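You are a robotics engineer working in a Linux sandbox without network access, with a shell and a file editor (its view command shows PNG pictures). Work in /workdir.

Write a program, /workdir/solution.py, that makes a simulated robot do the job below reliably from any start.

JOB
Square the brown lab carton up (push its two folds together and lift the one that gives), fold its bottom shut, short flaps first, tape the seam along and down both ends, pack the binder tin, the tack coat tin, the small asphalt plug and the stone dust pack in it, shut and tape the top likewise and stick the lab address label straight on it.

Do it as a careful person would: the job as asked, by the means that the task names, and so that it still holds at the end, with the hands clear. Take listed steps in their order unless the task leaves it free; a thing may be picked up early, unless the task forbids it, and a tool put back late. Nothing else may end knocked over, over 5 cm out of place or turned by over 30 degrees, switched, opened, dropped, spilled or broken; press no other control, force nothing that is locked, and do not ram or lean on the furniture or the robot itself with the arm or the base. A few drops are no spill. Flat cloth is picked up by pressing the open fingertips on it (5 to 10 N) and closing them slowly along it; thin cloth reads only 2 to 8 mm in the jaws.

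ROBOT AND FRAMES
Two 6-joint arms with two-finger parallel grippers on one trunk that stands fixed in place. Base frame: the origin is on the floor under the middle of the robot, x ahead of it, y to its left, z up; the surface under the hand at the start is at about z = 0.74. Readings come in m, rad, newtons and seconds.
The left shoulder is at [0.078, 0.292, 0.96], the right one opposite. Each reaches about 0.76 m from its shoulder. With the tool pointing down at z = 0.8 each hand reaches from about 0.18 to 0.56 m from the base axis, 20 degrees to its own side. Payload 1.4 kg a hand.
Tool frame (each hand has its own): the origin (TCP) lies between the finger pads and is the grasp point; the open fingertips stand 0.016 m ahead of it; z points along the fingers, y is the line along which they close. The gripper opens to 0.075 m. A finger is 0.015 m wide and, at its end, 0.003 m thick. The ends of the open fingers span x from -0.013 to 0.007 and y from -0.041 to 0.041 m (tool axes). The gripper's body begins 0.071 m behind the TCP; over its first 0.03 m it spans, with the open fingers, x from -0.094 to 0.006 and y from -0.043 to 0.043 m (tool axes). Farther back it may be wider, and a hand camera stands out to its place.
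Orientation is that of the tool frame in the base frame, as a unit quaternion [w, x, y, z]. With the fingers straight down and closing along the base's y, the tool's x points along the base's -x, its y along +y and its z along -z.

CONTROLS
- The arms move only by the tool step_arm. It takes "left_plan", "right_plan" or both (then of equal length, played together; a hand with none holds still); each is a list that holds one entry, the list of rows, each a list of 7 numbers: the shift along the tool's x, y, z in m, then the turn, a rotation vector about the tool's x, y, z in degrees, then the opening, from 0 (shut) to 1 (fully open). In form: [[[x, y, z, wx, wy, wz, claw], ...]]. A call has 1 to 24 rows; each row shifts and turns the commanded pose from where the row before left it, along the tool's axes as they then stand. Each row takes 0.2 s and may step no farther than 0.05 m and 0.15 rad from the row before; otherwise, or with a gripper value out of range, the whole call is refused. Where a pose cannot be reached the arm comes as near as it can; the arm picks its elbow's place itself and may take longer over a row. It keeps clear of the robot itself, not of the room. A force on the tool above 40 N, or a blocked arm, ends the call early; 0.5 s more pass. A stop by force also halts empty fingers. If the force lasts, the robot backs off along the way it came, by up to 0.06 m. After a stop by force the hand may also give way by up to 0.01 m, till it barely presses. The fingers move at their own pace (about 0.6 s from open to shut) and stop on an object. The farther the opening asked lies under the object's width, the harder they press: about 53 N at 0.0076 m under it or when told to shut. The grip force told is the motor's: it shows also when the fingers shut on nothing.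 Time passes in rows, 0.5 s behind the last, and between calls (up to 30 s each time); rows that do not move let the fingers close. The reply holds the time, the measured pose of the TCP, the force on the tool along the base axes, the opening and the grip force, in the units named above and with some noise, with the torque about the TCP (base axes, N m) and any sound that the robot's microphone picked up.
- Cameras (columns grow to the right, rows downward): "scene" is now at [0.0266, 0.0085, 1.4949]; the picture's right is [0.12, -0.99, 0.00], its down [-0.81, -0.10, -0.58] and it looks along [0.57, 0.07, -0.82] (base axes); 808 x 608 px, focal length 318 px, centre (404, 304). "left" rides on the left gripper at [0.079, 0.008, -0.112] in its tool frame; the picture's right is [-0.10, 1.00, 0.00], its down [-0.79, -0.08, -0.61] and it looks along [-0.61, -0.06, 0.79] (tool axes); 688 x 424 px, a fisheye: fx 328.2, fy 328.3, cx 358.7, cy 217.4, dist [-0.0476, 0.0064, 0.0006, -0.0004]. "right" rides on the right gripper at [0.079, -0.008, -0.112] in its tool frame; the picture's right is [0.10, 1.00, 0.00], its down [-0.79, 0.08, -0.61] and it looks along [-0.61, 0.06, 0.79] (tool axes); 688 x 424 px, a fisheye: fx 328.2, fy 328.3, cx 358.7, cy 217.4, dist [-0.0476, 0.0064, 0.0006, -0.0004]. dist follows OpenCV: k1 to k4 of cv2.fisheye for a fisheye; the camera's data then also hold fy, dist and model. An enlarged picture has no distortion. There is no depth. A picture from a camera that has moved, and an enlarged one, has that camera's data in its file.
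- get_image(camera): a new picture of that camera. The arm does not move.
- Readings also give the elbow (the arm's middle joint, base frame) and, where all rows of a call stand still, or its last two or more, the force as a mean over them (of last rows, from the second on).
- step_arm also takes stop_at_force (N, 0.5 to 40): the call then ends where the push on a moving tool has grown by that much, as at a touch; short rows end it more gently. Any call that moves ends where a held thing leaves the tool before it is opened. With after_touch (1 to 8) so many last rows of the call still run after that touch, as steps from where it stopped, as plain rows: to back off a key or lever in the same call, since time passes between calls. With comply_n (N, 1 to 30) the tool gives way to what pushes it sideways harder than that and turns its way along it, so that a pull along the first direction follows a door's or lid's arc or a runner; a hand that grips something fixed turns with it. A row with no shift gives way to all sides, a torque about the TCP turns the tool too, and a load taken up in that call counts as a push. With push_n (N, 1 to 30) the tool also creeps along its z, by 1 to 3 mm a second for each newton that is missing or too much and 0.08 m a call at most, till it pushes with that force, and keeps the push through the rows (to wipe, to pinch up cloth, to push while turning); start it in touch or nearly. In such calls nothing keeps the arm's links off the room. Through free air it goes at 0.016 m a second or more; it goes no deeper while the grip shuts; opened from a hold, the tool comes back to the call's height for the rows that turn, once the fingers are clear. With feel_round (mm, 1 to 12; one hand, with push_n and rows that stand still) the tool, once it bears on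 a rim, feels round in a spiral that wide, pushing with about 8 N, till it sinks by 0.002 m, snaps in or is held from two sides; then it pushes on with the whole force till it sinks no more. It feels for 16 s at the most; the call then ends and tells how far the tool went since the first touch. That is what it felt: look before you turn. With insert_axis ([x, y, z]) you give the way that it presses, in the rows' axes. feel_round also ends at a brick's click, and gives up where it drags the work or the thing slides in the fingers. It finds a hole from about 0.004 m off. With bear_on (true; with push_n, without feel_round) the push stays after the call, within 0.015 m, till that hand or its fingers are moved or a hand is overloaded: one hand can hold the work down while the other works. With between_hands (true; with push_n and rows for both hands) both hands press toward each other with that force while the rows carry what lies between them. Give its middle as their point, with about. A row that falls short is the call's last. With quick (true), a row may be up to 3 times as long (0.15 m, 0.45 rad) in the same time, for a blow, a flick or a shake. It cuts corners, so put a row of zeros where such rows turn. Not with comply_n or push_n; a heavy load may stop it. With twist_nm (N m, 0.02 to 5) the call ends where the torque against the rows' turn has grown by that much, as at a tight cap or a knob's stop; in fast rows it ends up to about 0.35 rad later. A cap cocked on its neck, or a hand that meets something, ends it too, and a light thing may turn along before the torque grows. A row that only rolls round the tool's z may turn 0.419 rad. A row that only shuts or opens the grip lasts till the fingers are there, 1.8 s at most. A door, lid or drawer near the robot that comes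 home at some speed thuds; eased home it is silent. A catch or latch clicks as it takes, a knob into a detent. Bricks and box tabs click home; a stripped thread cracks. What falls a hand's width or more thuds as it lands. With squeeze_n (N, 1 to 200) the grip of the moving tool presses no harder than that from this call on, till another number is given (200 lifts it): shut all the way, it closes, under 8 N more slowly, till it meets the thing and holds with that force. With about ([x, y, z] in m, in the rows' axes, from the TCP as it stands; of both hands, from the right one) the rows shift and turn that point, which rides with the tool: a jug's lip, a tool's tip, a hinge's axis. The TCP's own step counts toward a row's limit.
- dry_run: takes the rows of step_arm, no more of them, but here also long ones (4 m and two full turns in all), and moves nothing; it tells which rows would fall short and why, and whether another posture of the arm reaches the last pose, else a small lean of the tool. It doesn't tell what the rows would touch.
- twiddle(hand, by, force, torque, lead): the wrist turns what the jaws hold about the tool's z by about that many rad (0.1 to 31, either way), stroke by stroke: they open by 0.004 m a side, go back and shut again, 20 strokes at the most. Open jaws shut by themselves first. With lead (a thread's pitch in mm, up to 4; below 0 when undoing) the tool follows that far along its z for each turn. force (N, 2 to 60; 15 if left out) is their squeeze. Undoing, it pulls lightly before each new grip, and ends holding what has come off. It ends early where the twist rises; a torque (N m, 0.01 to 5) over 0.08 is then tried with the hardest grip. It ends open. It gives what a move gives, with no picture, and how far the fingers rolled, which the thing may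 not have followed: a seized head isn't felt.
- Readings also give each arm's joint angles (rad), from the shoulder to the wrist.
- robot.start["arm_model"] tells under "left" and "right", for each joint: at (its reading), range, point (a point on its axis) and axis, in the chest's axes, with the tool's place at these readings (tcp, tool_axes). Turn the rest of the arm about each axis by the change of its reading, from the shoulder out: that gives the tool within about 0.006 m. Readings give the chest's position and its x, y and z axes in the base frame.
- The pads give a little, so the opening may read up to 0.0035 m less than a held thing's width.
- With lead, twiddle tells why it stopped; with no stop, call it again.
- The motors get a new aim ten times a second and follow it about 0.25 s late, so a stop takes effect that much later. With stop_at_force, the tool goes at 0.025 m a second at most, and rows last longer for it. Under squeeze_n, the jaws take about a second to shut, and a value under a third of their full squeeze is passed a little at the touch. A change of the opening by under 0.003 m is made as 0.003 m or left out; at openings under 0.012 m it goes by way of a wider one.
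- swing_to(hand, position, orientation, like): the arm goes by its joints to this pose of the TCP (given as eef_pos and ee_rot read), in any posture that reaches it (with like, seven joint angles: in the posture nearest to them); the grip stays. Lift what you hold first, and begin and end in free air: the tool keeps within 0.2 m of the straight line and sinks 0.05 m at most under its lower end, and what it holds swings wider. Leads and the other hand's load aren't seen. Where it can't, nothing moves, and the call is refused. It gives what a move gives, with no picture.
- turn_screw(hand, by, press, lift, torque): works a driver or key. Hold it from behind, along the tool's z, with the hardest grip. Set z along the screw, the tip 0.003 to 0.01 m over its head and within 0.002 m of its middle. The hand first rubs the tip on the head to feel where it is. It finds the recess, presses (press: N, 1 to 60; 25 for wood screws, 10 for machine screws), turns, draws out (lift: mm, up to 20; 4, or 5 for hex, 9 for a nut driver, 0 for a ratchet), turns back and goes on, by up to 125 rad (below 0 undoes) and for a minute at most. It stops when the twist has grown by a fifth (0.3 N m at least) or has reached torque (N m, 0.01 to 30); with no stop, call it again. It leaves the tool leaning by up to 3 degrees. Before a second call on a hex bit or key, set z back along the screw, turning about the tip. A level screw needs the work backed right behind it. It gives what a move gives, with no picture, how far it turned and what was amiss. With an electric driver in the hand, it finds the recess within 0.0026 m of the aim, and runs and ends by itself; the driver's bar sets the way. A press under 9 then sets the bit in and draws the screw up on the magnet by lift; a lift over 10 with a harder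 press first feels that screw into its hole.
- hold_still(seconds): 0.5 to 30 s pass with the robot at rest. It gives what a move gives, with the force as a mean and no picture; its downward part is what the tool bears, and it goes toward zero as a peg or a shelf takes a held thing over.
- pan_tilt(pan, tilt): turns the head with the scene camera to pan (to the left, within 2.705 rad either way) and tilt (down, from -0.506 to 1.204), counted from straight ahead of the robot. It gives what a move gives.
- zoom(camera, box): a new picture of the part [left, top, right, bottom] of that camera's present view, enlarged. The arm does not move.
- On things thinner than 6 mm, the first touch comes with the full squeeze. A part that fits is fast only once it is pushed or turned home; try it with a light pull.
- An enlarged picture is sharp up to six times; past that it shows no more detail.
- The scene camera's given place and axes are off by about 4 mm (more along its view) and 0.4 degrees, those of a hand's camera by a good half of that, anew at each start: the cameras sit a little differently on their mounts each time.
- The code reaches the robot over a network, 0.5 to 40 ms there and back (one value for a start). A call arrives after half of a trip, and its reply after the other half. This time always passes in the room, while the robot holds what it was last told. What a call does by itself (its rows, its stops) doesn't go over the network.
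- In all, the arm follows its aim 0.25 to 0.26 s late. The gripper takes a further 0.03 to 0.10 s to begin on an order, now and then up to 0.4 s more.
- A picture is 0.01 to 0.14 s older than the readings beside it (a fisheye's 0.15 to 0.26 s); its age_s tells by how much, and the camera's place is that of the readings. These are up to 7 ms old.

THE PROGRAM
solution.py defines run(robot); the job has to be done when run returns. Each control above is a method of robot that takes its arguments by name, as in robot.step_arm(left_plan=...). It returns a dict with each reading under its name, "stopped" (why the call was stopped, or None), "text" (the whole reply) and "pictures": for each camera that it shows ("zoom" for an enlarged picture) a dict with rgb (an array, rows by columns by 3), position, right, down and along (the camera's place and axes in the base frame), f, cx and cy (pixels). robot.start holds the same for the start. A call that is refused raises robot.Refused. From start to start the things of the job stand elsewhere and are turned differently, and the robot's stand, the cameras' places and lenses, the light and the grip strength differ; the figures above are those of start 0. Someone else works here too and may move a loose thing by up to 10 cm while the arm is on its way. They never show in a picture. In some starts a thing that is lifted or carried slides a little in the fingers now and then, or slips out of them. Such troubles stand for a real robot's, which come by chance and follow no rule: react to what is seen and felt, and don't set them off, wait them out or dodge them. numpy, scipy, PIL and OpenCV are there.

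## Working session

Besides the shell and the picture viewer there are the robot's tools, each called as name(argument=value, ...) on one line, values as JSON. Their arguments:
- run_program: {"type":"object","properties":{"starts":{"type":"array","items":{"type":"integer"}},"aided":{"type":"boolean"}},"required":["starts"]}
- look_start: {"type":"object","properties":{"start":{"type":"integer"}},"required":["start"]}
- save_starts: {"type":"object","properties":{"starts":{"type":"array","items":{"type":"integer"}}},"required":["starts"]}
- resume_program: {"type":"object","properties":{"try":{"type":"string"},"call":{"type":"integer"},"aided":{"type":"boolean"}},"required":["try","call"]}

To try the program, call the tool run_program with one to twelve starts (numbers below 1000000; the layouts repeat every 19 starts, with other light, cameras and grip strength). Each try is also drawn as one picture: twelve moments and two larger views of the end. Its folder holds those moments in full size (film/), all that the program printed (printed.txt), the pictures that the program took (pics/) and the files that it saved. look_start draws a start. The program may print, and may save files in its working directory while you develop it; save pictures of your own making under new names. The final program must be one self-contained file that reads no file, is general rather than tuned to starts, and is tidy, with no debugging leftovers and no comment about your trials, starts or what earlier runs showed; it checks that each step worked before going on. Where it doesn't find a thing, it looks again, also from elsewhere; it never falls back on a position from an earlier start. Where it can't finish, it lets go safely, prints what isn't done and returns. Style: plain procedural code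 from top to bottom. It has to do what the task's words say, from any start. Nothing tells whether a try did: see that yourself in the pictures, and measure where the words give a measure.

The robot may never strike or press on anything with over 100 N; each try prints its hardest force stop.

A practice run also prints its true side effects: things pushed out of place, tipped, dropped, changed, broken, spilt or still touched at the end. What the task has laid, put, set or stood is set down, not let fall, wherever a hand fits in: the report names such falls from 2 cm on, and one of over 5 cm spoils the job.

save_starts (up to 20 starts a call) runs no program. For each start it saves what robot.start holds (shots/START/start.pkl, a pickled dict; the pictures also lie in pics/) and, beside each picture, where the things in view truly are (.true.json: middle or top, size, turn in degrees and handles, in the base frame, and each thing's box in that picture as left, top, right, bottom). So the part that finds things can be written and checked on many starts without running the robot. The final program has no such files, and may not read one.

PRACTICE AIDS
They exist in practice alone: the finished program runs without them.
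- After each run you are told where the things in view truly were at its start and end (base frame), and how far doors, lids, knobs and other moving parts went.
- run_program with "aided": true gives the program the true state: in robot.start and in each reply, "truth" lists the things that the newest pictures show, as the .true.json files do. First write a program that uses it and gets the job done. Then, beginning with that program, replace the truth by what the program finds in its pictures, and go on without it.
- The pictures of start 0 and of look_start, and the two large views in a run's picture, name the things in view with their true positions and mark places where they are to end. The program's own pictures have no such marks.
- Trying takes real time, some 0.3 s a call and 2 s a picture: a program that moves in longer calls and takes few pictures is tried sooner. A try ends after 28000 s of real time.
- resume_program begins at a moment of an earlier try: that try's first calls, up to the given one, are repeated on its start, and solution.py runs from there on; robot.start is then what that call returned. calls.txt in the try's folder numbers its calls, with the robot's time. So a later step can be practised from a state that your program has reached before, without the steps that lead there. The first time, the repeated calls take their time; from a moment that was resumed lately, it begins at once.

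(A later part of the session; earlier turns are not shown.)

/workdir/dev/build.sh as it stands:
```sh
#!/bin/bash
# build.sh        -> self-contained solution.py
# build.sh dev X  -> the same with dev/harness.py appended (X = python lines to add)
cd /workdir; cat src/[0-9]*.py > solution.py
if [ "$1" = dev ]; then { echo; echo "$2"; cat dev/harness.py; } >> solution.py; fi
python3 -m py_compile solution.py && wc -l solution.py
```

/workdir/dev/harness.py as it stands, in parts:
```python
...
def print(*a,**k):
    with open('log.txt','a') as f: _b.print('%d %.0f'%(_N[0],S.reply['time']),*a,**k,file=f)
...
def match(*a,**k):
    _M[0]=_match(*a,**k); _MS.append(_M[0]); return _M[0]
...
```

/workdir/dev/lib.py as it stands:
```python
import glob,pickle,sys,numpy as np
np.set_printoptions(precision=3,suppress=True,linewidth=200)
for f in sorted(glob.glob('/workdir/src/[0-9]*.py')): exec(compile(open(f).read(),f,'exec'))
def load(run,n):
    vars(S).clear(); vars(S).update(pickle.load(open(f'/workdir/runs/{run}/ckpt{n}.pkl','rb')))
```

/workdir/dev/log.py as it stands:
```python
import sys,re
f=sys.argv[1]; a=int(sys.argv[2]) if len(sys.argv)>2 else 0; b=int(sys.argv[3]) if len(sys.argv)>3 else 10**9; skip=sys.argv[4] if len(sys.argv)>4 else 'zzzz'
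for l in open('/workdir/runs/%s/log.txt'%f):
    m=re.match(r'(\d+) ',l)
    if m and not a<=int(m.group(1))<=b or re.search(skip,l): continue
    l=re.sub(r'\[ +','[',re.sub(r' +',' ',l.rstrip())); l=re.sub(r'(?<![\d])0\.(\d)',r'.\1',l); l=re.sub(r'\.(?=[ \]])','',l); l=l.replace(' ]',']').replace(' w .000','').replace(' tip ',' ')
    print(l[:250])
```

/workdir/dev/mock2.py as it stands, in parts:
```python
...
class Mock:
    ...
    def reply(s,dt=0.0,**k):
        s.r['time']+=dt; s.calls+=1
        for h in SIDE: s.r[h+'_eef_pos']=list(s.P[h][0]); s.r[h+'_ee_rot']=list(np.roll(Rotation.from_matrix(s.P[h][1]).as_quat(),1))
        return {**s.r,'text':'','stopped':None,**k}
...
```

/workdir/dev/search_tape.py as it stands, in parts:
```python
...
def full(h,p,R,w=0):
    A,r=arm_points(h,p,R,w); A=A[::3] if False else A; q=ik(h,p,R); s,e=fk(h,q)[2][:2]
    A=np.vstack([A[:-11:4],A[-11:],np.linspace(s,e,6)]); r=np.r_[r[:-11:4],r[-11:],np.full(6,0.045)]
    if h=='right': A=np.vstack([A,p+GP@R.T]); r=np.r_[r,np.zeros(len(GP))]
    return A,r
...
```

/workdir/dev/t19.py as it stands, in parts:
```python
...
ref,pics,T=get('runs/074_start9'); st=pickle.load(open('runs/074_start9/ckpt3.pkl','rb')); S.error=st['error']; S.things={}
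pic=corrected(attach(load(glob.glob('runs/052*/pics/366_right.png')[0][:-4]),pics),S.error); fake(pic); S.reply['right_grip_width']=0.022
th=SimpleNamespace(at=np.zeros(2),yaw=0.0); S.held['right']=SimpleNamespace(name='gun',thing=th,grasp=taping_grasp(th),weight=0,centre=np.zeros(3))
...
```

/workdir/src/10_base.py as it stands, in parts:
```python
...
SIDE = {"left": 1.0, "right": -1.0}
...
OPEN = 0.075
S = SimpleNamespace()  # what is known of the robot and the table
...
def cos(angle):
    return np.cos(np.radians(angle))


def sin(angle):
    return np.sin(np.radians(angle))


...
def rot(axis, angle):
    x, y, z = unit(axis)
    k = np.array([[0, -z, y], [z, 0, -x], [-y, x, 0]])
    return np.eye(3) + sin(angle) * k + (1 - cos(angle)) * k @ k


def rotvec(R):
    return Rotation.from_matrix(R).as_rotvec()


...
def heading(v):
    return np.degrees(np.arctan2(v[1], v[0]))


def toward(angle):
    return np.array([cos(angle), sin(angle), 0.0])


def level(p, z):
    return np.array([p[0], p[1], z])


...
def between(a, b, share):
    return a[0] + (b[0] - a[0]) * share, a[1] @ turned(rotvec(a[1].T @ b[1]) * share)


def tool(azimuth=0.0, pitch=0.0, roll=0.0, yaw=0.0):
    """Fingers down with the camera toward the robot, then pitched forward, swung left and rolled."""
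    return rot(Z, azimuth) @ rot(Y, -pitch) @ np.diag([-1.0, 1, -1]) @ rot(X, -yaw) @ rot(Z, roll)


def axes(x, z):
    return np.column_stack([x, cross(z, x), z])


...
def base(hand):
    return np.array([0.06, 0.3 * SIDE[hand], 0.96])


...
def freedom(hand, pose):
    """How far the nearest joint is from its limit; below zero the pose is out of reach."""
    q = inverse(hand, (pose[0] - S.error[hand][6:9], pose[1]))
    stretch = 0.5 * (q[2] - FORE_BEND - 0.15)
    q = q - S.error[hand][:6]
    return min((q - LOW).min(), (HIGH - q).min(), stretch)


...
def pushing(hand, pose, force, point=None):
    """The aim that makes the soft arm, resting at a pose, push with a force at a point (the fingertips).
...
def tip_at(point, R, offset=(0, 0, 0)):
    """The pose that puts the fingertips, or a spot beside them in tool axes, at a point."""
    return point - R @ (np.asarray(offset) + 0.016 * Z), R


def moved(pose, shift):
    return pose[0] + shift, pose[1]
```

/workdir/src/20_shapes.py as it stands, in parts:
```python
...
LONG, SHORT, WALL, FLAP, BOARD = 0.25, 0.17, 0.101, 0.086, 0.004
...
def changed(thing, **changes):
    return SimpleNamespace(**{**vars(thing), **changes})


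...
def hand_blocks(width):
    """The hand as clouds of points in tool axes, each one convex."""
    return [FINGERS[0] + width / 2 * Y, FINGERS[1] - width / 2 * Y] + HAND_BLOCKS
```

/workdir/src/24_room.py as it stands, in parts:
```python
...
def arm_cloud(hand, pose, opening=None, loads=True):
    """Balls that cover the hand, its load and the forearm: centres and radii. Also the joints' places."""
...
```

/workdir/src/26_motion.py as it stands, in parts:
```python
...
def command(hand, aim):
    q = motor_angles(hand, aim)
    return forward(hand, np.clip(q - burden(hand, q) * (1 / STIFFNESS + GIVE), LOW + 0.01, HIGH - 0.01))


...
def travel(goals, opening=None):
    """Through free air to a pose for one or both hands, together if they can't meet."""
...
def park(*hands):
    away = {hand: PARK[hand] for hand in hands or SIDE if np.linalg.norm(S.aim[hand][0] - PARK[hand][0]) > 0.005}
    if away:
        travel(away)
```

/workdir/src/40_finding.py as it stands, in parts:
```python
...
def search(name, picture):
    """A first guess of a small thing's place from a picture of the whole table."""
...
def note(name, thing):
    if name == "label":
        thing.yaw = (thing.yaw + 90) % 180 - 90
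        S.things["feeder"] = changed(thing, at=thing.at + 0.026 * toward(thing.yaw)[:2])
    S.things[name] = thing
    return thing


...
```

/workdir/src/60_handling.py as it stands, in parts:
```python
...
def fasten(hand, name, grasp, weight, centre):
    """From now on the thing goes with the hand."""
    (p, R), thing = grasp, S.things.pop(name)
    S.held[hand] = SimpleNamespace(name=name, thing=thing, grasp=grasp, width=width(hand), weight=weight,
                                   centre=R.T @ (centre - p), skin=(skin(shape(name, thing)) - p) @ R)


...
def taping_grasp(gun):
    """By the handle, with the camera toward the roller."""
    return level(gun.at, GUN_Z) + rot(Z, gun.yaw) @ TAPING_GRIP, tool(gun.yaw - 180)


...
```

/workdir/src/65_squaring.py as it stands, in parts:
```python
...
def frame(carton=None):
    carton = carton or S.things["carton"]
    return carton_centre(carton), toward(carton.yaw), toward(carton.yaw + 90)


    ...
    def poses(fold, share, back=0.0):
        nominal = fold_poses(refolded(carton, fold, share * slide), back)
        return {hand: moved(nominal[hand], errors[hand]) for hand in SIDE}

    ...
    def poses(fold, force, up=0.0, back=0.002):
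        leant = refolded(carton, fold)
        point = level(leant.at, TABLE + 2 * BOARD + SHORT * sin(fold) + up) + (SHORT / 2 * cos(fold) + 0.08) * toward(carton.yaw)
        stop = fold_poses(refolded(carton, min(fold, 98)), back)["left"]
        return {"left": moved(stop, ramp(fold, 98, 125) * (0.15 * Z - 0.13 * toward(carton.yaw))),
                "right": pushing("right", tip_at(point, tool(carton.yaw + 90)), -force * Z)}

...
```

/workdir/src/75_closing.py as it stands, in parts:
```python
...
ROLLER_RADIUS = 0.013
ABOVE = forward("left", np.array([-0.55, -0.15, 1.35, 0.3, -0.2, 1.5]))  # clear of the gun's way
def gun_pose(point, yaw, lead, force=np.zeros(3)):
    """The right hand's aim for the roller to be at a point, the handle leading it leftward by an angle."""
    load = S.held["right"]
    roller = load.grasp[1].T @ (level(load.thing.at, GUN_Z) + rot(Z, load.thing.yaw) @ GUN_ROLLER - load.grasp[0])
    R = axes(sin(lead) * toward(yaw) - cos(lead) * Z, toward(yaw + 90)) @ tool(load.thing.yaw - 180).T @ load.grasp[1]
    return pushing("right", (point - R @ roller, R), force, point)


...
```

```bash
cd /workdir; cat > dev/errs.py <<'EOF'
import sys,re,glob
for d in sorted(glob.glob('/workdir/runs/%s*'%sys.argv[1])):
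    print('#',d.split('/')[-1]); step=''; last=None
    for l in open(d+'/log.txt'):
        m=re.match(r'(\d+) (\d+) (.*)',l.rstrip())
        if not m: print('   ',l.rstrip()[:150]); continue
        n,t,x=m.groups()
        if x.startswith('== step'): step=x.split()[2]; continue
        if x.startswith(' ') and 'thud' not in x and 'failed' not in x or x.startswith(('solved','(','== end')): continue
        x=re.sub(r'; the commanded.*|the move was stopped: |, approached as far as the arm can|stopped in ','',x.strip())[:130]
        print(' ',n,'s'+step,x if x!=last else '"'); last=x
EOF
python3 dev/errs.py 084; cp dev/errs.py /tmp/
```

```text
# 084_start100
  416 s14 see_carton failed namespace(numbers=array([  0.449,  -0.116, -92.35 ,  90.   ]), score=4962.321407639981, share=0.8626950699206231
  416 s14 pack: the carton is not seen as it should be
  420 s14 withdraw: row 7 (right hand): the held thing left the tool
  422 s14 withdraw: the binder tin slipped out of the fingers
  599 s16 pack: row 5 (right hand): the held thing left the tool
  599 s16 withdraw: the tack coat tin slipped out of the fingers
  756 s19 tape_seam: right hand out of reach: row 3 (row 3: joint 6 at its end (1 is at the shoulder); short by 0.004 m and 0.14 rad)
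  765 s19 tape_seam: the gun is no longer where it was
  774 s19 "
  783 s19 "
  785 s19 FAILED tape its top
# 084_start104
  363 s14 see_carton failed namespace(numbers=array([  0.46,  -0.12, -90.8 ,  90.  ]), score=5280.948329401016, share=0.8735022511776658, vi
  363 s14 pack: the carton is not seen as it should be
  409 s14 see_carton failed namespace(numbers=array([  0.459,  -0.123, -91.6  ,  90.   ]), score=4939.631488895417, share=0.8456221304852656
  409 s14 pack: the carton is not seen as it should be
  426 s14 pack: the binder tin is no longer where it was
  427 s14 withdraw: no free way was found for the arm
  497 s14 see_carton failed namespace(numbers=array([  0.407,  -0.118, -84.3  ,  90.   ]), score=2915.2784581184387, share=0.861697079171022
  497 s14 pack: the carton is not seen as it should be
  506 s14 FAILED pack the binder tin
# 084_start110
  218 s12 tape_seam: the gun is no longer where it was
  226 s12 "
  234 s12 "
  242 s12 "
  243 s12 FAILED tape its bottom
# 084_start114
  124 s7 keep_in_reach: row 3 (right hand): the held thing left the tool
  124 s7 withdraw: the small asphalt plug slipped out of the fingers
  456 s15 pack: the stone dust pack is no longer where it was
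  576 s16 pack: row 8 (right hand): the held thing left the tool
  576 s16 withdraw: the tack coat tin slipped out of the fingers
  799 s19 tape_seam: left hand out of reach: row 4 (row 4: the arm would meet the other arm; short by 0.005 m and 0.0 rad)
  853 s19 tape_seam: left hand out of reach: row 6 (row 6: the arm would meet the other arm; short by 0.005 m and 0.017 rad)
  893 s19 tape_seam: row 5 (right hand): the held thing left the tool
  895 s19 withdraw: the gun slipped out of the fingers
  939 s19 tape_seam: left hand out of reach: row 5 (row 5: the arm would meet the other arm; short by 0.006 m and 0.017 rad)
  955 s19 FAILED tape its top
# 084_start120
  260 s12 tape_seam: left hand out of reach: row 14 (row 14: the arm would meet the other arm; short by 0.004 m and 0.017 rad)
  313 s12 tape_seam: left hand out of reach: row 12 (row 12: the arm would meet the other arm; short by 0.003 m and 0.017 rad)
  366 s12 tape_seam: left hand out of reach: row 11 (row 11: the arm would meet the other arm; short by 0.008 m and 0.035 rad)
  420 s12 tape_seam: left hand out of reach: row 10 (row 10: the arm would meet the other arm; short by 0.005 m and 0.017 rad)
  433 s12 FAILED tape its bottom
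# 084_start125
  259 s12 tape_seam: left hand out of reach: row 4 (row 4: the arm would meet the other arm; short by 0.006 m and 0.0 rad)
  313 s12 tape_seam: left hand out of reach: row 3 (row 3: the arm would meet the other arm; short by 0.006 m and 0.0 rad)
  370 s12 tape_seam: left hand out of reach: row 4 (row 4: the arm would meet the other arm; short by 0.008 m and 0.0 rad)
  615 s15 pack: left hand out of reach: row 1 (row 1: the arm is stretched; short by 0.005 m and 0.017 rad)
  676 s15 see_carton failed namespace(numbers=array([  0.411,  -0.114, -82.7  ,  90.   ]), score=3067.1365466713905, share=0.834694079732801
  676 s15 pack: the carton is not seen as it should be
  706 s15 see_carton failed namespace(numbers=array([  0.422,  -0.109, -76.25 ,  90.   ]), score=3397.267331188917, share=0.8322835809065843
  706 s15 pack: the carton is not seen as it should be
  741 s15 see_carton failed namespace(numbers=array([  0.422,  -0.109, -76.25 ,  90.   ]), score=3574.0106661200525, share=0.848099838916165
  741 s15 pack: the carton is not seen as it should be
  751 s15 FAILED pack the stone dust pack
```

```bash
cd /workdir; L="python3 dev/log.py"; $L 084_start120 236 261 | grep -E "choose tape|!! at|regauge" | cut -c1-190; $L 084_start125 236 260 | grep -E "choose tape|!! at|regauge"| cut -c1-190; $L 084_start114 770 800 | grep -E "choose tape|!! at|regauge"| cut -c1-190; $L 084_start100 735 766 | grep -E "choose tape|!! at|regauge|seen"| cut -c1-190;  $L 084_start110 205 226 | grep -E "seen|!!"| cut -c1-190; cp solution.py /tmp/sol84.py; for n in $(grep -ho "'tape_seam', [0-9]*" runs/084*/log.txt | sort -u | cut -d' ' -f2); do sed -n "${n}p" solution.py | sed "s/^/$n/"; done
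```

```text
240 375 choose tape the left wall [85 -.035 25] 21
240 375 choose tape the seam .02 109
242 380 regauge [.004 0 .09] .97
259 428 !! at [('attempt', 2065), ('tape_seam', 1786), ('move', 558)] ('left', array([.371, -.114, .93]), [-.3, -.4, 1.9]) ('right', array([.412, .188, .982]), [-2.8, -8.4, -3.3])
239 413 choose tape the left wall [85 -.035 25] 17
239 413 choose tape the seam .02 104
241 418 regauge [.006 0 -2.46] .95
258 465 !! at [('attempt', 2065), ('tape_seam', 1786), ('move', 558)] ('left', array([.373, -.119, .941]), [.4, .5, -.1]) ('right', array([.421, .187, .978]), [1.7, 2.8, -4.2])
772 1109 regauge [0 0 -.84] .99
779 1122 choose tape the left wall [77 .04 25] 22
779 1122 choose tape the seam .02 95
782 1129 regauge [.004 0 -1.38] .97
798 1176 !! at [('attempt', 2065), ('tape_seam', 1786), ('move', 558)] ('left', array([.449, -.118, .856]), [.3, -.3, .5]) ('right', array([.414, .18 , .922]), [-.6, -1.7, -2.9])
747 1057 seen right gun err [-10 34.8] -56.8 share .67 vis .38
755 1066 !! at [('take', 1211), ('settle', 585), ('move', 558)] ('left', array([.204, .526, 1.035]), [.5, -.6, -.5]) ('right', array([.145, -.562, .756]), [.7, -3.5, -2.7])
760 1073 seen scene gun err [-7.4 34.8] -46.8 share .99 vis .40
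765 1080 seen right gun None share .63 vis .37
205 344 seen scene gun err [3.4 3.3] 1.5 share .99 vis .81
218 369 seen right gun err [-8.1 -13.1] -.5 share .96 vis .74
221 372 seen scene gun err [2.7 3.3] 1.5 share .99 vis .81
226 378 seen right gun err [-8.1 -13] -.4 share .96 vis .72
1768    travel({"right": gun(wall + 0.035, -0.005, -5)})
1786    move({"left": [brace(style), brace(style, 0, 12)]}, 0.008)
```

```bash
cd /workdir; L="python3 dev/log.py"; for a in "100 416 423" "100 585 600" "114 116 125" "114 566 577" "114 885 895"; do set -- $a; echo "# $1"; $L 084_start$1 $2 $3 | grep -E "pack [0-9]+ r|!!|seen" | sed 's/ | .*//; s/stopped stopped.*/stopped/' | cut -c1-150 | tail -6; done
```

```text
# 100
416 686 pack: the carton is not seen as it should be
417 688 !! stopped
419 690 !! at [('attempt', 2071), ('withdraw', 1256), ('move', 558)] ('left', array([.204, .529, 1.031]), [.0, -.1, .7]) ('right', array([.362, .082, 
# 100
587 844 pack 1921 r [.538 -.412 .75] off [-1 1 -1] F [-10 3 1] w .075
589 845 pack 1921 r [.544 -.414 .757] off [2 -0 4] F [-7 2 0] w .075
591 848 pack 1921 r [.541 -.414 .751] off [-0 1 -2] F [5 -1 0] w .054
594 851 pack 1921 r [.537 -.412 .789] off [-3 1 -3] F [-6 1 -1] w .054 tac [.535 -.409 .796] y-17.0 t0
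596 853 !! stopped
598 854 !! at [('attempt', 2065), ('pack', 1924), ('travel', 606)] ('left', array([.204, .526, 1.036]), [.4, .5, .5]) ('right', array([.537, -.358, .8
# 114
121 136 !! stopped
123 138 !! at [('put_down', 1242), ('lower', 1229), ('move', 558)] ('left', array([.203, .523, 1.032]), [.1, -.3, -.1]) ('right', array([.613, -.372, 
# 114
567 855 pack 1917 r [.731 -.352 .762] off [-0 3 7] F [-12 3 0] w .075
569 858 pack 1917 r [.732 -.352 .762] off [0 3 7] F [4 -0 -0] w .054
572 861 pack 1917 r [.717 -.355 .795] off [-0 4 1] F [8 -2 -2] w .054 tac [.715 -.355 .791] y88.0 t0
573 865 !! stopped
575 866 !! at [('move_item', 1884), ('put_down', 1241), ('travel', 606)] ('left', array([.204, .523, 1.036]), [.9, .0, -.3]) ('right', array([.543, -.
# 114
890 1352 !! stopped
892 1353 !! at [('attempt', 2065), ('tape_seam', 1768), ('travel', 606)] ('left', array([.392, -.082, .852]), [-2.0, .4, -.1]) ('right', array([.433, 
```

```bash
cd /workdir; cat >> dev/lib.py <<'EOF'
def detail(poses,w=(0.0,0.022),n=4):
    cl=[]
    for hand,o in zip(SIDE,w):
        points,radii,joints=arm_cloud(hand,poses[hand],o,False)
        names=sum([[nm]*len(b) for nm,b in zip(('f','f','plate','b1','b2','cam','stalk'),hand_blocks(0.0))],[])+['fore%d'%i for i in range(8)]+['wr1','wr2']+['up%d'%i for i in range(14)]
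        cl.append((np.vstack([points,np.linspace(joints[1],joints[2],14)]),np.r_[radii,np.full(14,0.027)],np.array(names)))
    (a,ra,na),(b,rb,nb)=cl; D=cdist(a,b)-ra[:,None]-rb; seen={}; g=lambda s:s.rstrip('0123456789') if s[0] in 'fuw' else s
    for k in np.argsort(D.ravel())[:6000]:
        i,j=np.unravel_index(k,D.shape); seen.setdefault((g(na[i]),g(nb[j])),(na[i],nb[j],round(D[i,j]*1000)))
    return ', '.join(' '.join(map(str,v)) for v in list(seen.values())[:n])
EOF
cat > /tmp/a.py <<'EOF'
exec(open('/workdir/dev/lib.py').read())
import re
for run,ck in(('084_start120',12),('084_start125',12),('084_start114',19),('084_start114',12),('084_start100',12),('084_start104',12)):
    L=open(f'runs/{run}/log.txt').read(); L=L[L.index(f'== step {ck} '):]; m=re.search(r'carton ([a-z ]+) \[ *(\S+) +(\S+) *\] (\S+) fold[^\n]*\n[^\n]*left wall \[(\S+) (\S+) (\S+)\]',L)
    load(run,ck); S.reply={'right_grip_width':0.022}; g=S.things['gun']; gr=taping_grasp(g); fasten('right','gun',gr,4.9,level(g.at,gr[0][2])+0.01*toward(g.yaw))
    x,y,yaw,lead,across,pitch=map(float,m.groups()[1:]); note('carton',changed(S.things['carton'],at=np.array([x,y]),yaw=yaw)); centre,u,v=frame(); top=WALL/2+BOARD+ROLLER_RADIUS
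    r=gun_pose(centre-0.157*u+(top-0.021)*Z-0.002*v,yaw,lead); point=centre+(WALL/2+BOARD)*Z-0.04*u+across*v; b=tip_at(point,tool(heading(point-base('left')),pitch,95))
    print(run,ck,lead,across,pitch,'FAIL' if 'would meet' in L[:L.find('== step',9)] else 'ok')
    for nm,l in(('touch',b),('push',pushing('left',b,-12*Z-3*u))): print('  ',nm,detail({'left':command('left',l),'right':command('right',r)},n=5))
EOF
python3 /tmp/a.py
```

```text
084_start120 12 85.0 -0.035 25.0 FAIL
   touch up7 b2 58, up6 wr1 62, fore3 fore3 63, up6 fore7 65, b2 fore1 73
   push fore3 fore3 42, up7 b2 50, up6 wr1 54, up7 fore7 55, b2 fore1 65
084_start125 12 85.0 -0.035 25.0 FAIL
   touch b2 fore1 53, fore4 fore2 62, b1 fore0 65, b2 up13 65, b1 up13 74
   push fore4 fore3 37, b2 fore1 44, b2 up13 63, b1 fore1 65, wr1 fore1 67
084_start114 19 77.0 0.04 25.0 FAIL
   touch up6 b2 53, fore2 fore3 58, up6 wr1 67, up7 fore6 70, fore3 up13 96
   push fore2 fore3 42, up6 b2 46, up9 fore5 57, up6 wr1 58, fore3 up13 95
084_start114 12 85.0 0.04 35.0 ok
   touch fore3 fore3 61, up7 b2 62, up6 wr1 66, up7 fore7 68, b2 fore1 96
   push fore3 fore4 44, up8 b2 54, up7 wr1 57, up8 fore6 57, b2 fore2 92
084_start100 12 85.0 -0.035 25.0 ok
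   touch up7 b2 50, up6 wr1 54, up6 fore7 59, fore3 fore3 67, b2 fore1 77
   push up7 b2 43, up6 wr1 47, fore3 fore3 47, up7 fore7 50, b2 fore1 70
084_start104 12 85.0 0.04 35.0 ok
   touch up7 b2 43, up6 wr1 51, up7 fore7 59, fore3 fore3 63, fore0 b2 99
   push up7 b2 36, up6 wr1 43, fore3 fore4 46, up7 fore7 49, fore4 cam 89
```

```bash
cd /workdir; cat > dev/x3.py <<'EOF'
def survey_arms():
    import pickle
    g=np.random.default_rng(int(S.reply['left_eef_pos'][0]*1e4)); S.things={}; park(); out=[]
    travel({'left':ABOVE},0.0); travel({'right':(np.array([0.40,-0.25,1.0]),axes(sin(40)*toward(-90)-cos(40)*Z,X))},0.022)
    def rows(h,poses):
        p,R=S.sent[h]; r=[]
        for q,Q in poses: r.append([*(R.T@(q-p)).tolist(),*np.degrees(rotvec(R.T@Q)).tolist(),S.claw[h]/OPEN]); p,R=q,Q
        return [r]
    for k in range(260):
        c=np.array([g.uniform(.385,.425),g.uniform(-.19,-.13),g.choice([0.927,0.843])]); lead=g.uniform(66,102); yaw=-90+g.uniform(-4,4)
        R=axes(sin(lead)*toward(yaw)-cos(lead)*Z,toward(yaw+90)); p=c+[0,0.157,-0.008]-R@[0.197,-0.0325,0.003]*np.array([1,1,1])
        if p[2]<c[2]+0.197*cos(lead)-0.008: p=c+[0,0.157,-0.008]-R@[0.197,0.0325,0.003]
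        r=(p+g.uniform(-.012,.012,3)+0.03*Z,rot(Y,-g.uniform(0,12))@R)
        point=c+[g.uniform(-.05,.06),g.uniform(0.03,0.08),0]; b=tip_at(point,tool(heading(point-base('left')),g.uniform(10,42),95,g.uniform(-20,12)))
        P=pushing('left',b,np.array([0,3,-12.])); L=[moved(b,0.06*Z),moved(b,0.03*Z)]+[between(b,P,s) for s in np.linspace(0,2.2,19)]
        if min(freedom('right',r),freedom('left',L[0]),freedom('left',L[-1]))<0.02: continue
        A=S.sent['left']; left=[A,A]+L; right=[between(S.sent['right'],r,0.5),r]+[r]*len(L)
        try: t=S.robot.dry_run(left_plan=rows('left',left),right_plan=rows('right',right))['text']
        except S.robot.Refused as e: t='REFUSED '+str(e)
        out.append((left,r,t))
    pickle.dump(out,open('arms.pkl','wb'))
ONLY=[('survey','survey_arms')]
EOF
dev/build.sh dev "exec(open('/workdir/dev/x3.py').read())"
```

```text
2227 solution.py
```

run_program(starts=[11,15])

```text
start 11: the program ran to its end; ended at 27 s after 186 calls; force stops 0; side effects: none; picture: runs/085_start11/film.png
truly, at the start (base frame, m): binder tin middle [0.319, 0.402, 0.758], turned 87.0 degrees; brown lab carton inside top [0.379, 0.201, 0.828], turned -111.0 degrees; tack coat tin middle [0.723, -0.347, 0.758], turned -122.0 degrees; small asphalt plug middle [0.7, -0.252, 0.759], turned 38.0 degrees; stone dust pack middle [0.633, 0.569, 0.757], turned 8.0 degrees; lab address label middle [0.429, 0.453, 0.815], turned -57.0 degrees; brown lab carton back bottom flap middle [0.273, 0.059, 0.752], turned to 0.0 degrees (shut 90.0, open 0.0); brown lab carton left bottom flap middle [0.351, 0.254, 0.749], turned to 0.0 degrees (shut 90.0, open 0.0); brown lab carton back wall middle [0.361, 0.026, 0.752], turned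 to 178.0 degrees (shut 90.0, open 0.0); brown lab carton front bottom flap middle [0.333, 0.218, 0.742], turned to 0.0 degrees (shut 90.0, open 0.0); brown lab carton left wall middle [0.435, 0.223, 0.749], turned to 2.0 degrees (shut 90.0, open 0.0); label feeder middle [0.451, 0.467, 0.777], turned -57.0 degrees; brown lab carton back top flap middle [0.448, -0.007, 0.752], turned to 0.0 degrees (shut 90.0, open 0.0); brown lab carton left top flap middle [0.519, 0.191, 0.749], turned to 0.0 degrees (shut 90.0, open 0.0); brown lab carton front top flap middle [0.509, 0.152, 0.742], turned to 0.0 degrees (shut 90.0, open 0.0); red tape gun middle [0.407, -0.206, 0.769], turned 10.0 degrees
truly, at the end (base frame, m): binder tin middle [0.319, 0.402, 0.758], turned 87.0 degrees; brown lab carton inside top [0.379, 0.201, 0.828], turned -111.0 degrees; tack coat tin middle [0.723, -0.347, 0.758], turned -122.0 degrees; small asphalt plug middle [0.7, -0.252, 0.759], turned 38.0 degrees; stone dust pack middle [0.633, 0.569, 0.757], turned 8.0 degrees; lab address label middle [0.429, 0.453, 0.815], turned -57.0 degrees; label feeder middle [0.451, 0.467, 0.777], turned -57.0 degrees; brown lab carton left bottom flap middle [0.351, 0.254, 0.749], turned to 0.0 degrees (shut 90.0, open 0.0)
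truly, parts that move: brown lab carton back bottom flap turns from 90 (shut) to 0 (open) degrees: 0 at the start, 0 to 0 on the way, 0 at the end; brown lab carton left bottom flap turns from 90 (shut) to 0 (open) degrees: 0 at the start, 0 to 0 on the way, 0 at the end; brown lab carton back wall turns from 90 (shut) to 0 (open) degrees: 178 at the start, 178 to 178 on the way, 178 at the end; brown lab carton front bottom flap turns from 90 (shut) to 0 (open) degrees: 0 at the start, 0 to 0 on the way, 0 at the end; brown lab carton left wall turns from 90 (shut) to 0 (open) degrees: 2 at the start, 2 to 2 on the way, 2 at the end; brown lab carton back top flap turns from 90 (shut) to 0 (open) degrees: 0 at the start, 0 to 0 on the way, 0 at the end; brown lab carton left top flap turns from 90 (shut) to 0 (open) degrees: 0 at the start, 0 to 0 on the way, 0 at the end; brown lab carton front top flap turns from 90 (shut) to 0 (open) degrees: 0 at the start, 0 to 0 on the way, 0 at the end

start 15: the program ran to its end; ended at 31 s after 183 calls; force stops 0; side effects: none; picture: runs/085_start15/film.png
truly, at the start (base frame, m): brown lab carton middle [0.371, 0.133, 0.742], turned -97.0 degrees; binder tin middle [0.568, 0.136, 0.758], turned -117.0 degrees; brown lab carton inside top [0.327, 0.138, 0.828], turned -97.0 degrees; tack coat tin middle [0.683, -0.219, 0.758], turned -133.0 degrees; small asphalt plug middle [0.639, -0.422, 0.759], turned 140.0 degrees; stone dust pack middle [0.604, 0.483, 0.757], turned 136.0 degrees; lab address label middle [0.438, 0.444, 0.815], turned -106.0 degrees; brown lab carton back bottom flap middle [0.258, -0.025, 0.752], turned to 0.0 degrees (shut 90.0, open 0.0); brown lab carton back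 wall middle [0.351, -0.036, 0.752], turned to 178.0 degrees (shut 90.0, open 0.0); label feeder middle [0.463, 0.437, 0.777], turned -106.0 degrees; brown lab carton left wall middle [0.376, 0.173, 0.749], turned to 2.0 degrees (shut 90.0, open 0.0); brown lab carton left bottom flap middle [0.286, 0.183, 0.749], turned to 0.0 degrees (shut 90.0, open 0.0); brown lab carton back top flap middle [0.444, -0.047, 0.752], turned to 0.0 degrees (shut 90.0, open 0.0); brown lab carton left top flap middle [0.465, 0.162, 0.749], turned to 0.0 degrees (shut 90.0, open 0.0); brown lab carton front bottom flap middle [0.278, 0.144, 0.742], turned to 0.0 degrees (shut 90.0, open 0.0); brown lab carton front top flap middle [0.464, 0.122, 0.742], turned to 0.0 degrees (shut 90.0, open 0.0)
truly, at the end (base frame, m): brown lab carton middle [0.371, 0.133, 0.742], turned -97.0 degrees; binder tin middle [0.568, 0.136, 0.758], turned -117.0 degrees; brown lab carton inside top [0.327, 0.138, 0.828], turned -97.0 degrees; tack coat tin middle [0.683, -0.219, 0.758], turned -133.0 degrees; small asphalt plug middle [0.639, -0.422, 0.759], turned 140.0 degrees; stone dust pack middle [0.604, 0.483, 0.757], turned 136.0 degrees; lab address label middle [0.438, 0.444, 0.815], turned -106.0 degrees; label feeder middle [0.463, 0.437, 0.777], turned -106.0 degrees; red tape gun middle [0.37, -0.275, 0.769], turned 10.0 degrees
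truly, parts that move: brown lab carton back bottom flap turns from 90 (shut) to 0 (open) degrees: 0 at the start, 0 to 0 on the way, 0 at the end; brown lab carton back wall turns from 90 (shut) to 0 (open) degrees: 178 at the start, 178 to 178 on the way, 178 at the end; brown lab carton left wall turns from 90 (shut) to 0 (open) degrees: 2 at the start, 2 to 2 on the way, 2 at the end; brown lab carton left bottom flap turns from 90 (shut) to 0 (open) degrees: 0 at the start, 0 to 0 on the way, 0 at the end; brown lab carton back top flap turns from 90 (shut) to 0 (open) degrees: 0 at the start, 0 to 0 on the way, 0 at the end; brown lab carton left top flap turns from 90 (shut) to 0 (open) degrees: 0 at the start, 0 to 0 on the way, 0 at the end; brown lab carton front bottom flap turns from 90 (shut) to 0 (open) degrees: 0 at the start, 0 to 0 on the way, 0 at the end; brown lab carton front top flap turns from 90 (shut) to 0 (open) degrees: 0 at the start, 0 to 0 on the way, 0 at the end
```

```bash
cd /workdir; python3 - <<'EOF'
import pickle,glob
for f in glob.glob('runs/085*/arms.pkl'):
    o=pickle.load(open(f,'rb')); print(len(o))
    for x in o[:2]: print(x[1][0].round(3),x[2][:420])
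EOF
tail -3 runs/085_start11/log.txt | cut -c1-200
```

```text
173
[0.401 0.182 1.03 ] every row is in reach
[0.392 0.213 0.971] every row is in reach
176
[0.411 0.197 1.021] left hand would fall short: row 5, 6, 7, 8, 9, 10, 11, 12, 13, 14, 15, 16, 17, 18, 19, 20, 21, 22, 23 (row 5: the arm would meet the other arm; short by 0.029 m and 0.0 rad; another posture of the arm reaches the last pose)
[0.392 0.179 0.921] left hand would fall short: row 14, 15, 16, 17, 18, 19, 20, 21, 22, 23 (row 14: the arm would meet the other arm; short by 0.009 m and 0.035 rad; another posture of the arm reaches the last pose)
3 3 == step 50 survey cpu 1
7 17 == end
10 27 (None, None, 'wall - bot -,-,-,- top -,-,-,-')
```

```bash
cd /workdir; cat > /tmp/a.py <<'EOF'
exec(open('/workdir/dev/lib.py').read())
import re
S.held=dict.fromkeys(SIDE); S.claw={}
G=['f','plate','b1','b2','cam','stalk']+['fo%d'%i for i in range(8)]+['wr1','wr2']+['up%d'%i for i in range(14)]
idx=np.array(sum([[G.index(nm)]*len(b) for nm,b in zip(('f','f','plate','b1','b2','cam','stalk'),hand_blocks(0.0))],[])+list(range(6,30)))
def D(l,r):
    cl=[]
    for h,p,o in(('left',l,0.0),('right',r,0.022)):
        pts,rad,j=arm_cloud(h,p,o,False); cl.append((np.vstack([pts,np.linspace(j[1],j[2],14)]),np.r_[rad,np.full(14,0.027)]))
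    (a,ra),(b,rb)=cl; d=cdist(a,b)-ra[:,None]-rb
    d=np.array([d[idx==i].min(0) for i in range(30)]); return np.array([d[:,idx==i].min(1) for i in range(30)]).T
ok,bad=[],[]
for f in glob.glob('runs/085*/arms.pkl'):
    for left,r,t in pickle.load(open(f,'rb')):
        m=re.search(r'\(row (\d+): ([^;]*);',t)
        if t.startswith('every'): ok+=[D(left[-1],r)]
        elif m and t.startswith('left') and 'right hand' not in t and 'other arm' in m.group(2) and int(m.group(1))>3:
            k=int(m.group(1))-1; bad.append(D(left[k],r)); ok.append(D(left[k-1],r))
ok,bad=np.array(ok),np.array(bad); print(len(ok),len(bad))
def radii(x): return np.r_[x[:6],np.interp(range(8),(0,3.5,7),x[6:9]),x[9:11],np.interp(range(14),(0,6.5,13),x[11:14])]
def mins(A,x): r=radii(x); return (A-r[:,None]-r).reshape(len(A),-1).min(1)
def res(x): return np.r_[np.minimum(mins(ok,x),0),np.maximum(mins(bad,x),0),0.05*(x-0.01)]
best=min((least_squares(res,np.random.default_rng(s).uniform(0,0.03,14),loss='soft_l1',f_scale=0.003) for s in range(6)),key=lambda r:r.cost)
print((best.x*1000).round()); print('ok',np.percentile(mins(ok,best.x)*1000,(0,2,10,50)).round(),'bad',np.percentile(mins(bad,best.x)*1000,(50,90,98,100)).round())
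x0=np.full(14,0.01); print('old bad',np.percentile(mins(bad,x0)*1000,(0,50,90,98,100)).round())
r=radii(best.x); import collections
print(collections.Counter(tuple(G[i][:2] for i in np.unravel_index((A-r[:,None]-r).argmin(),(30,30))) for A in bad))
EOF
python3 /tmp/a.py
```

```text
262 200
[  10.   25.   10.   20.  -16.   -2.   20.   24. -139.   10.   10.   54.    7.   21.]
ok [-25. -22. -11.   4.] bad [-1.  9. 13. 23.]
old bad [-26.  21.  31.  39.  46.]
Counter({('fo', 'fo'): 93, ('b2', 'fo'): 53, ('up', 'b2'): 47, ('fo', 'b2'): 4, ('b2', 'pl'): 1, ('b2', 'ca'): 1, ('fo', 'pl'): 1})
```

```bash
cd /workdir; wc -l src/*.py; ls runs | tail -20
```

```text
  216 src/10_base.py
  134 src/20_shapes.py
  119 src/24_room.py
  146 src/26_motion.py
  177 src/30_pictures.py
  221 src/40_finding.py
  139 src/50_calibrate.py
  199 src/60_handling.py
  153 src/65_squaring.py
  129 src/70_turning.py
  167 src/75_closing.py
  133 src/80_packing.py
  115 src/85_label.py
   54 src/90_run.py
 2102 total
080_start40
080_start47
080_start52
081_start47
082_start22
082_start27
082_start28
082_start29
083_start100
083_start104
083_start109
083_start96
084_start100
084_start104
084_start110
084_start114
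084_start120
084_start125
085_start11
085_start15
```

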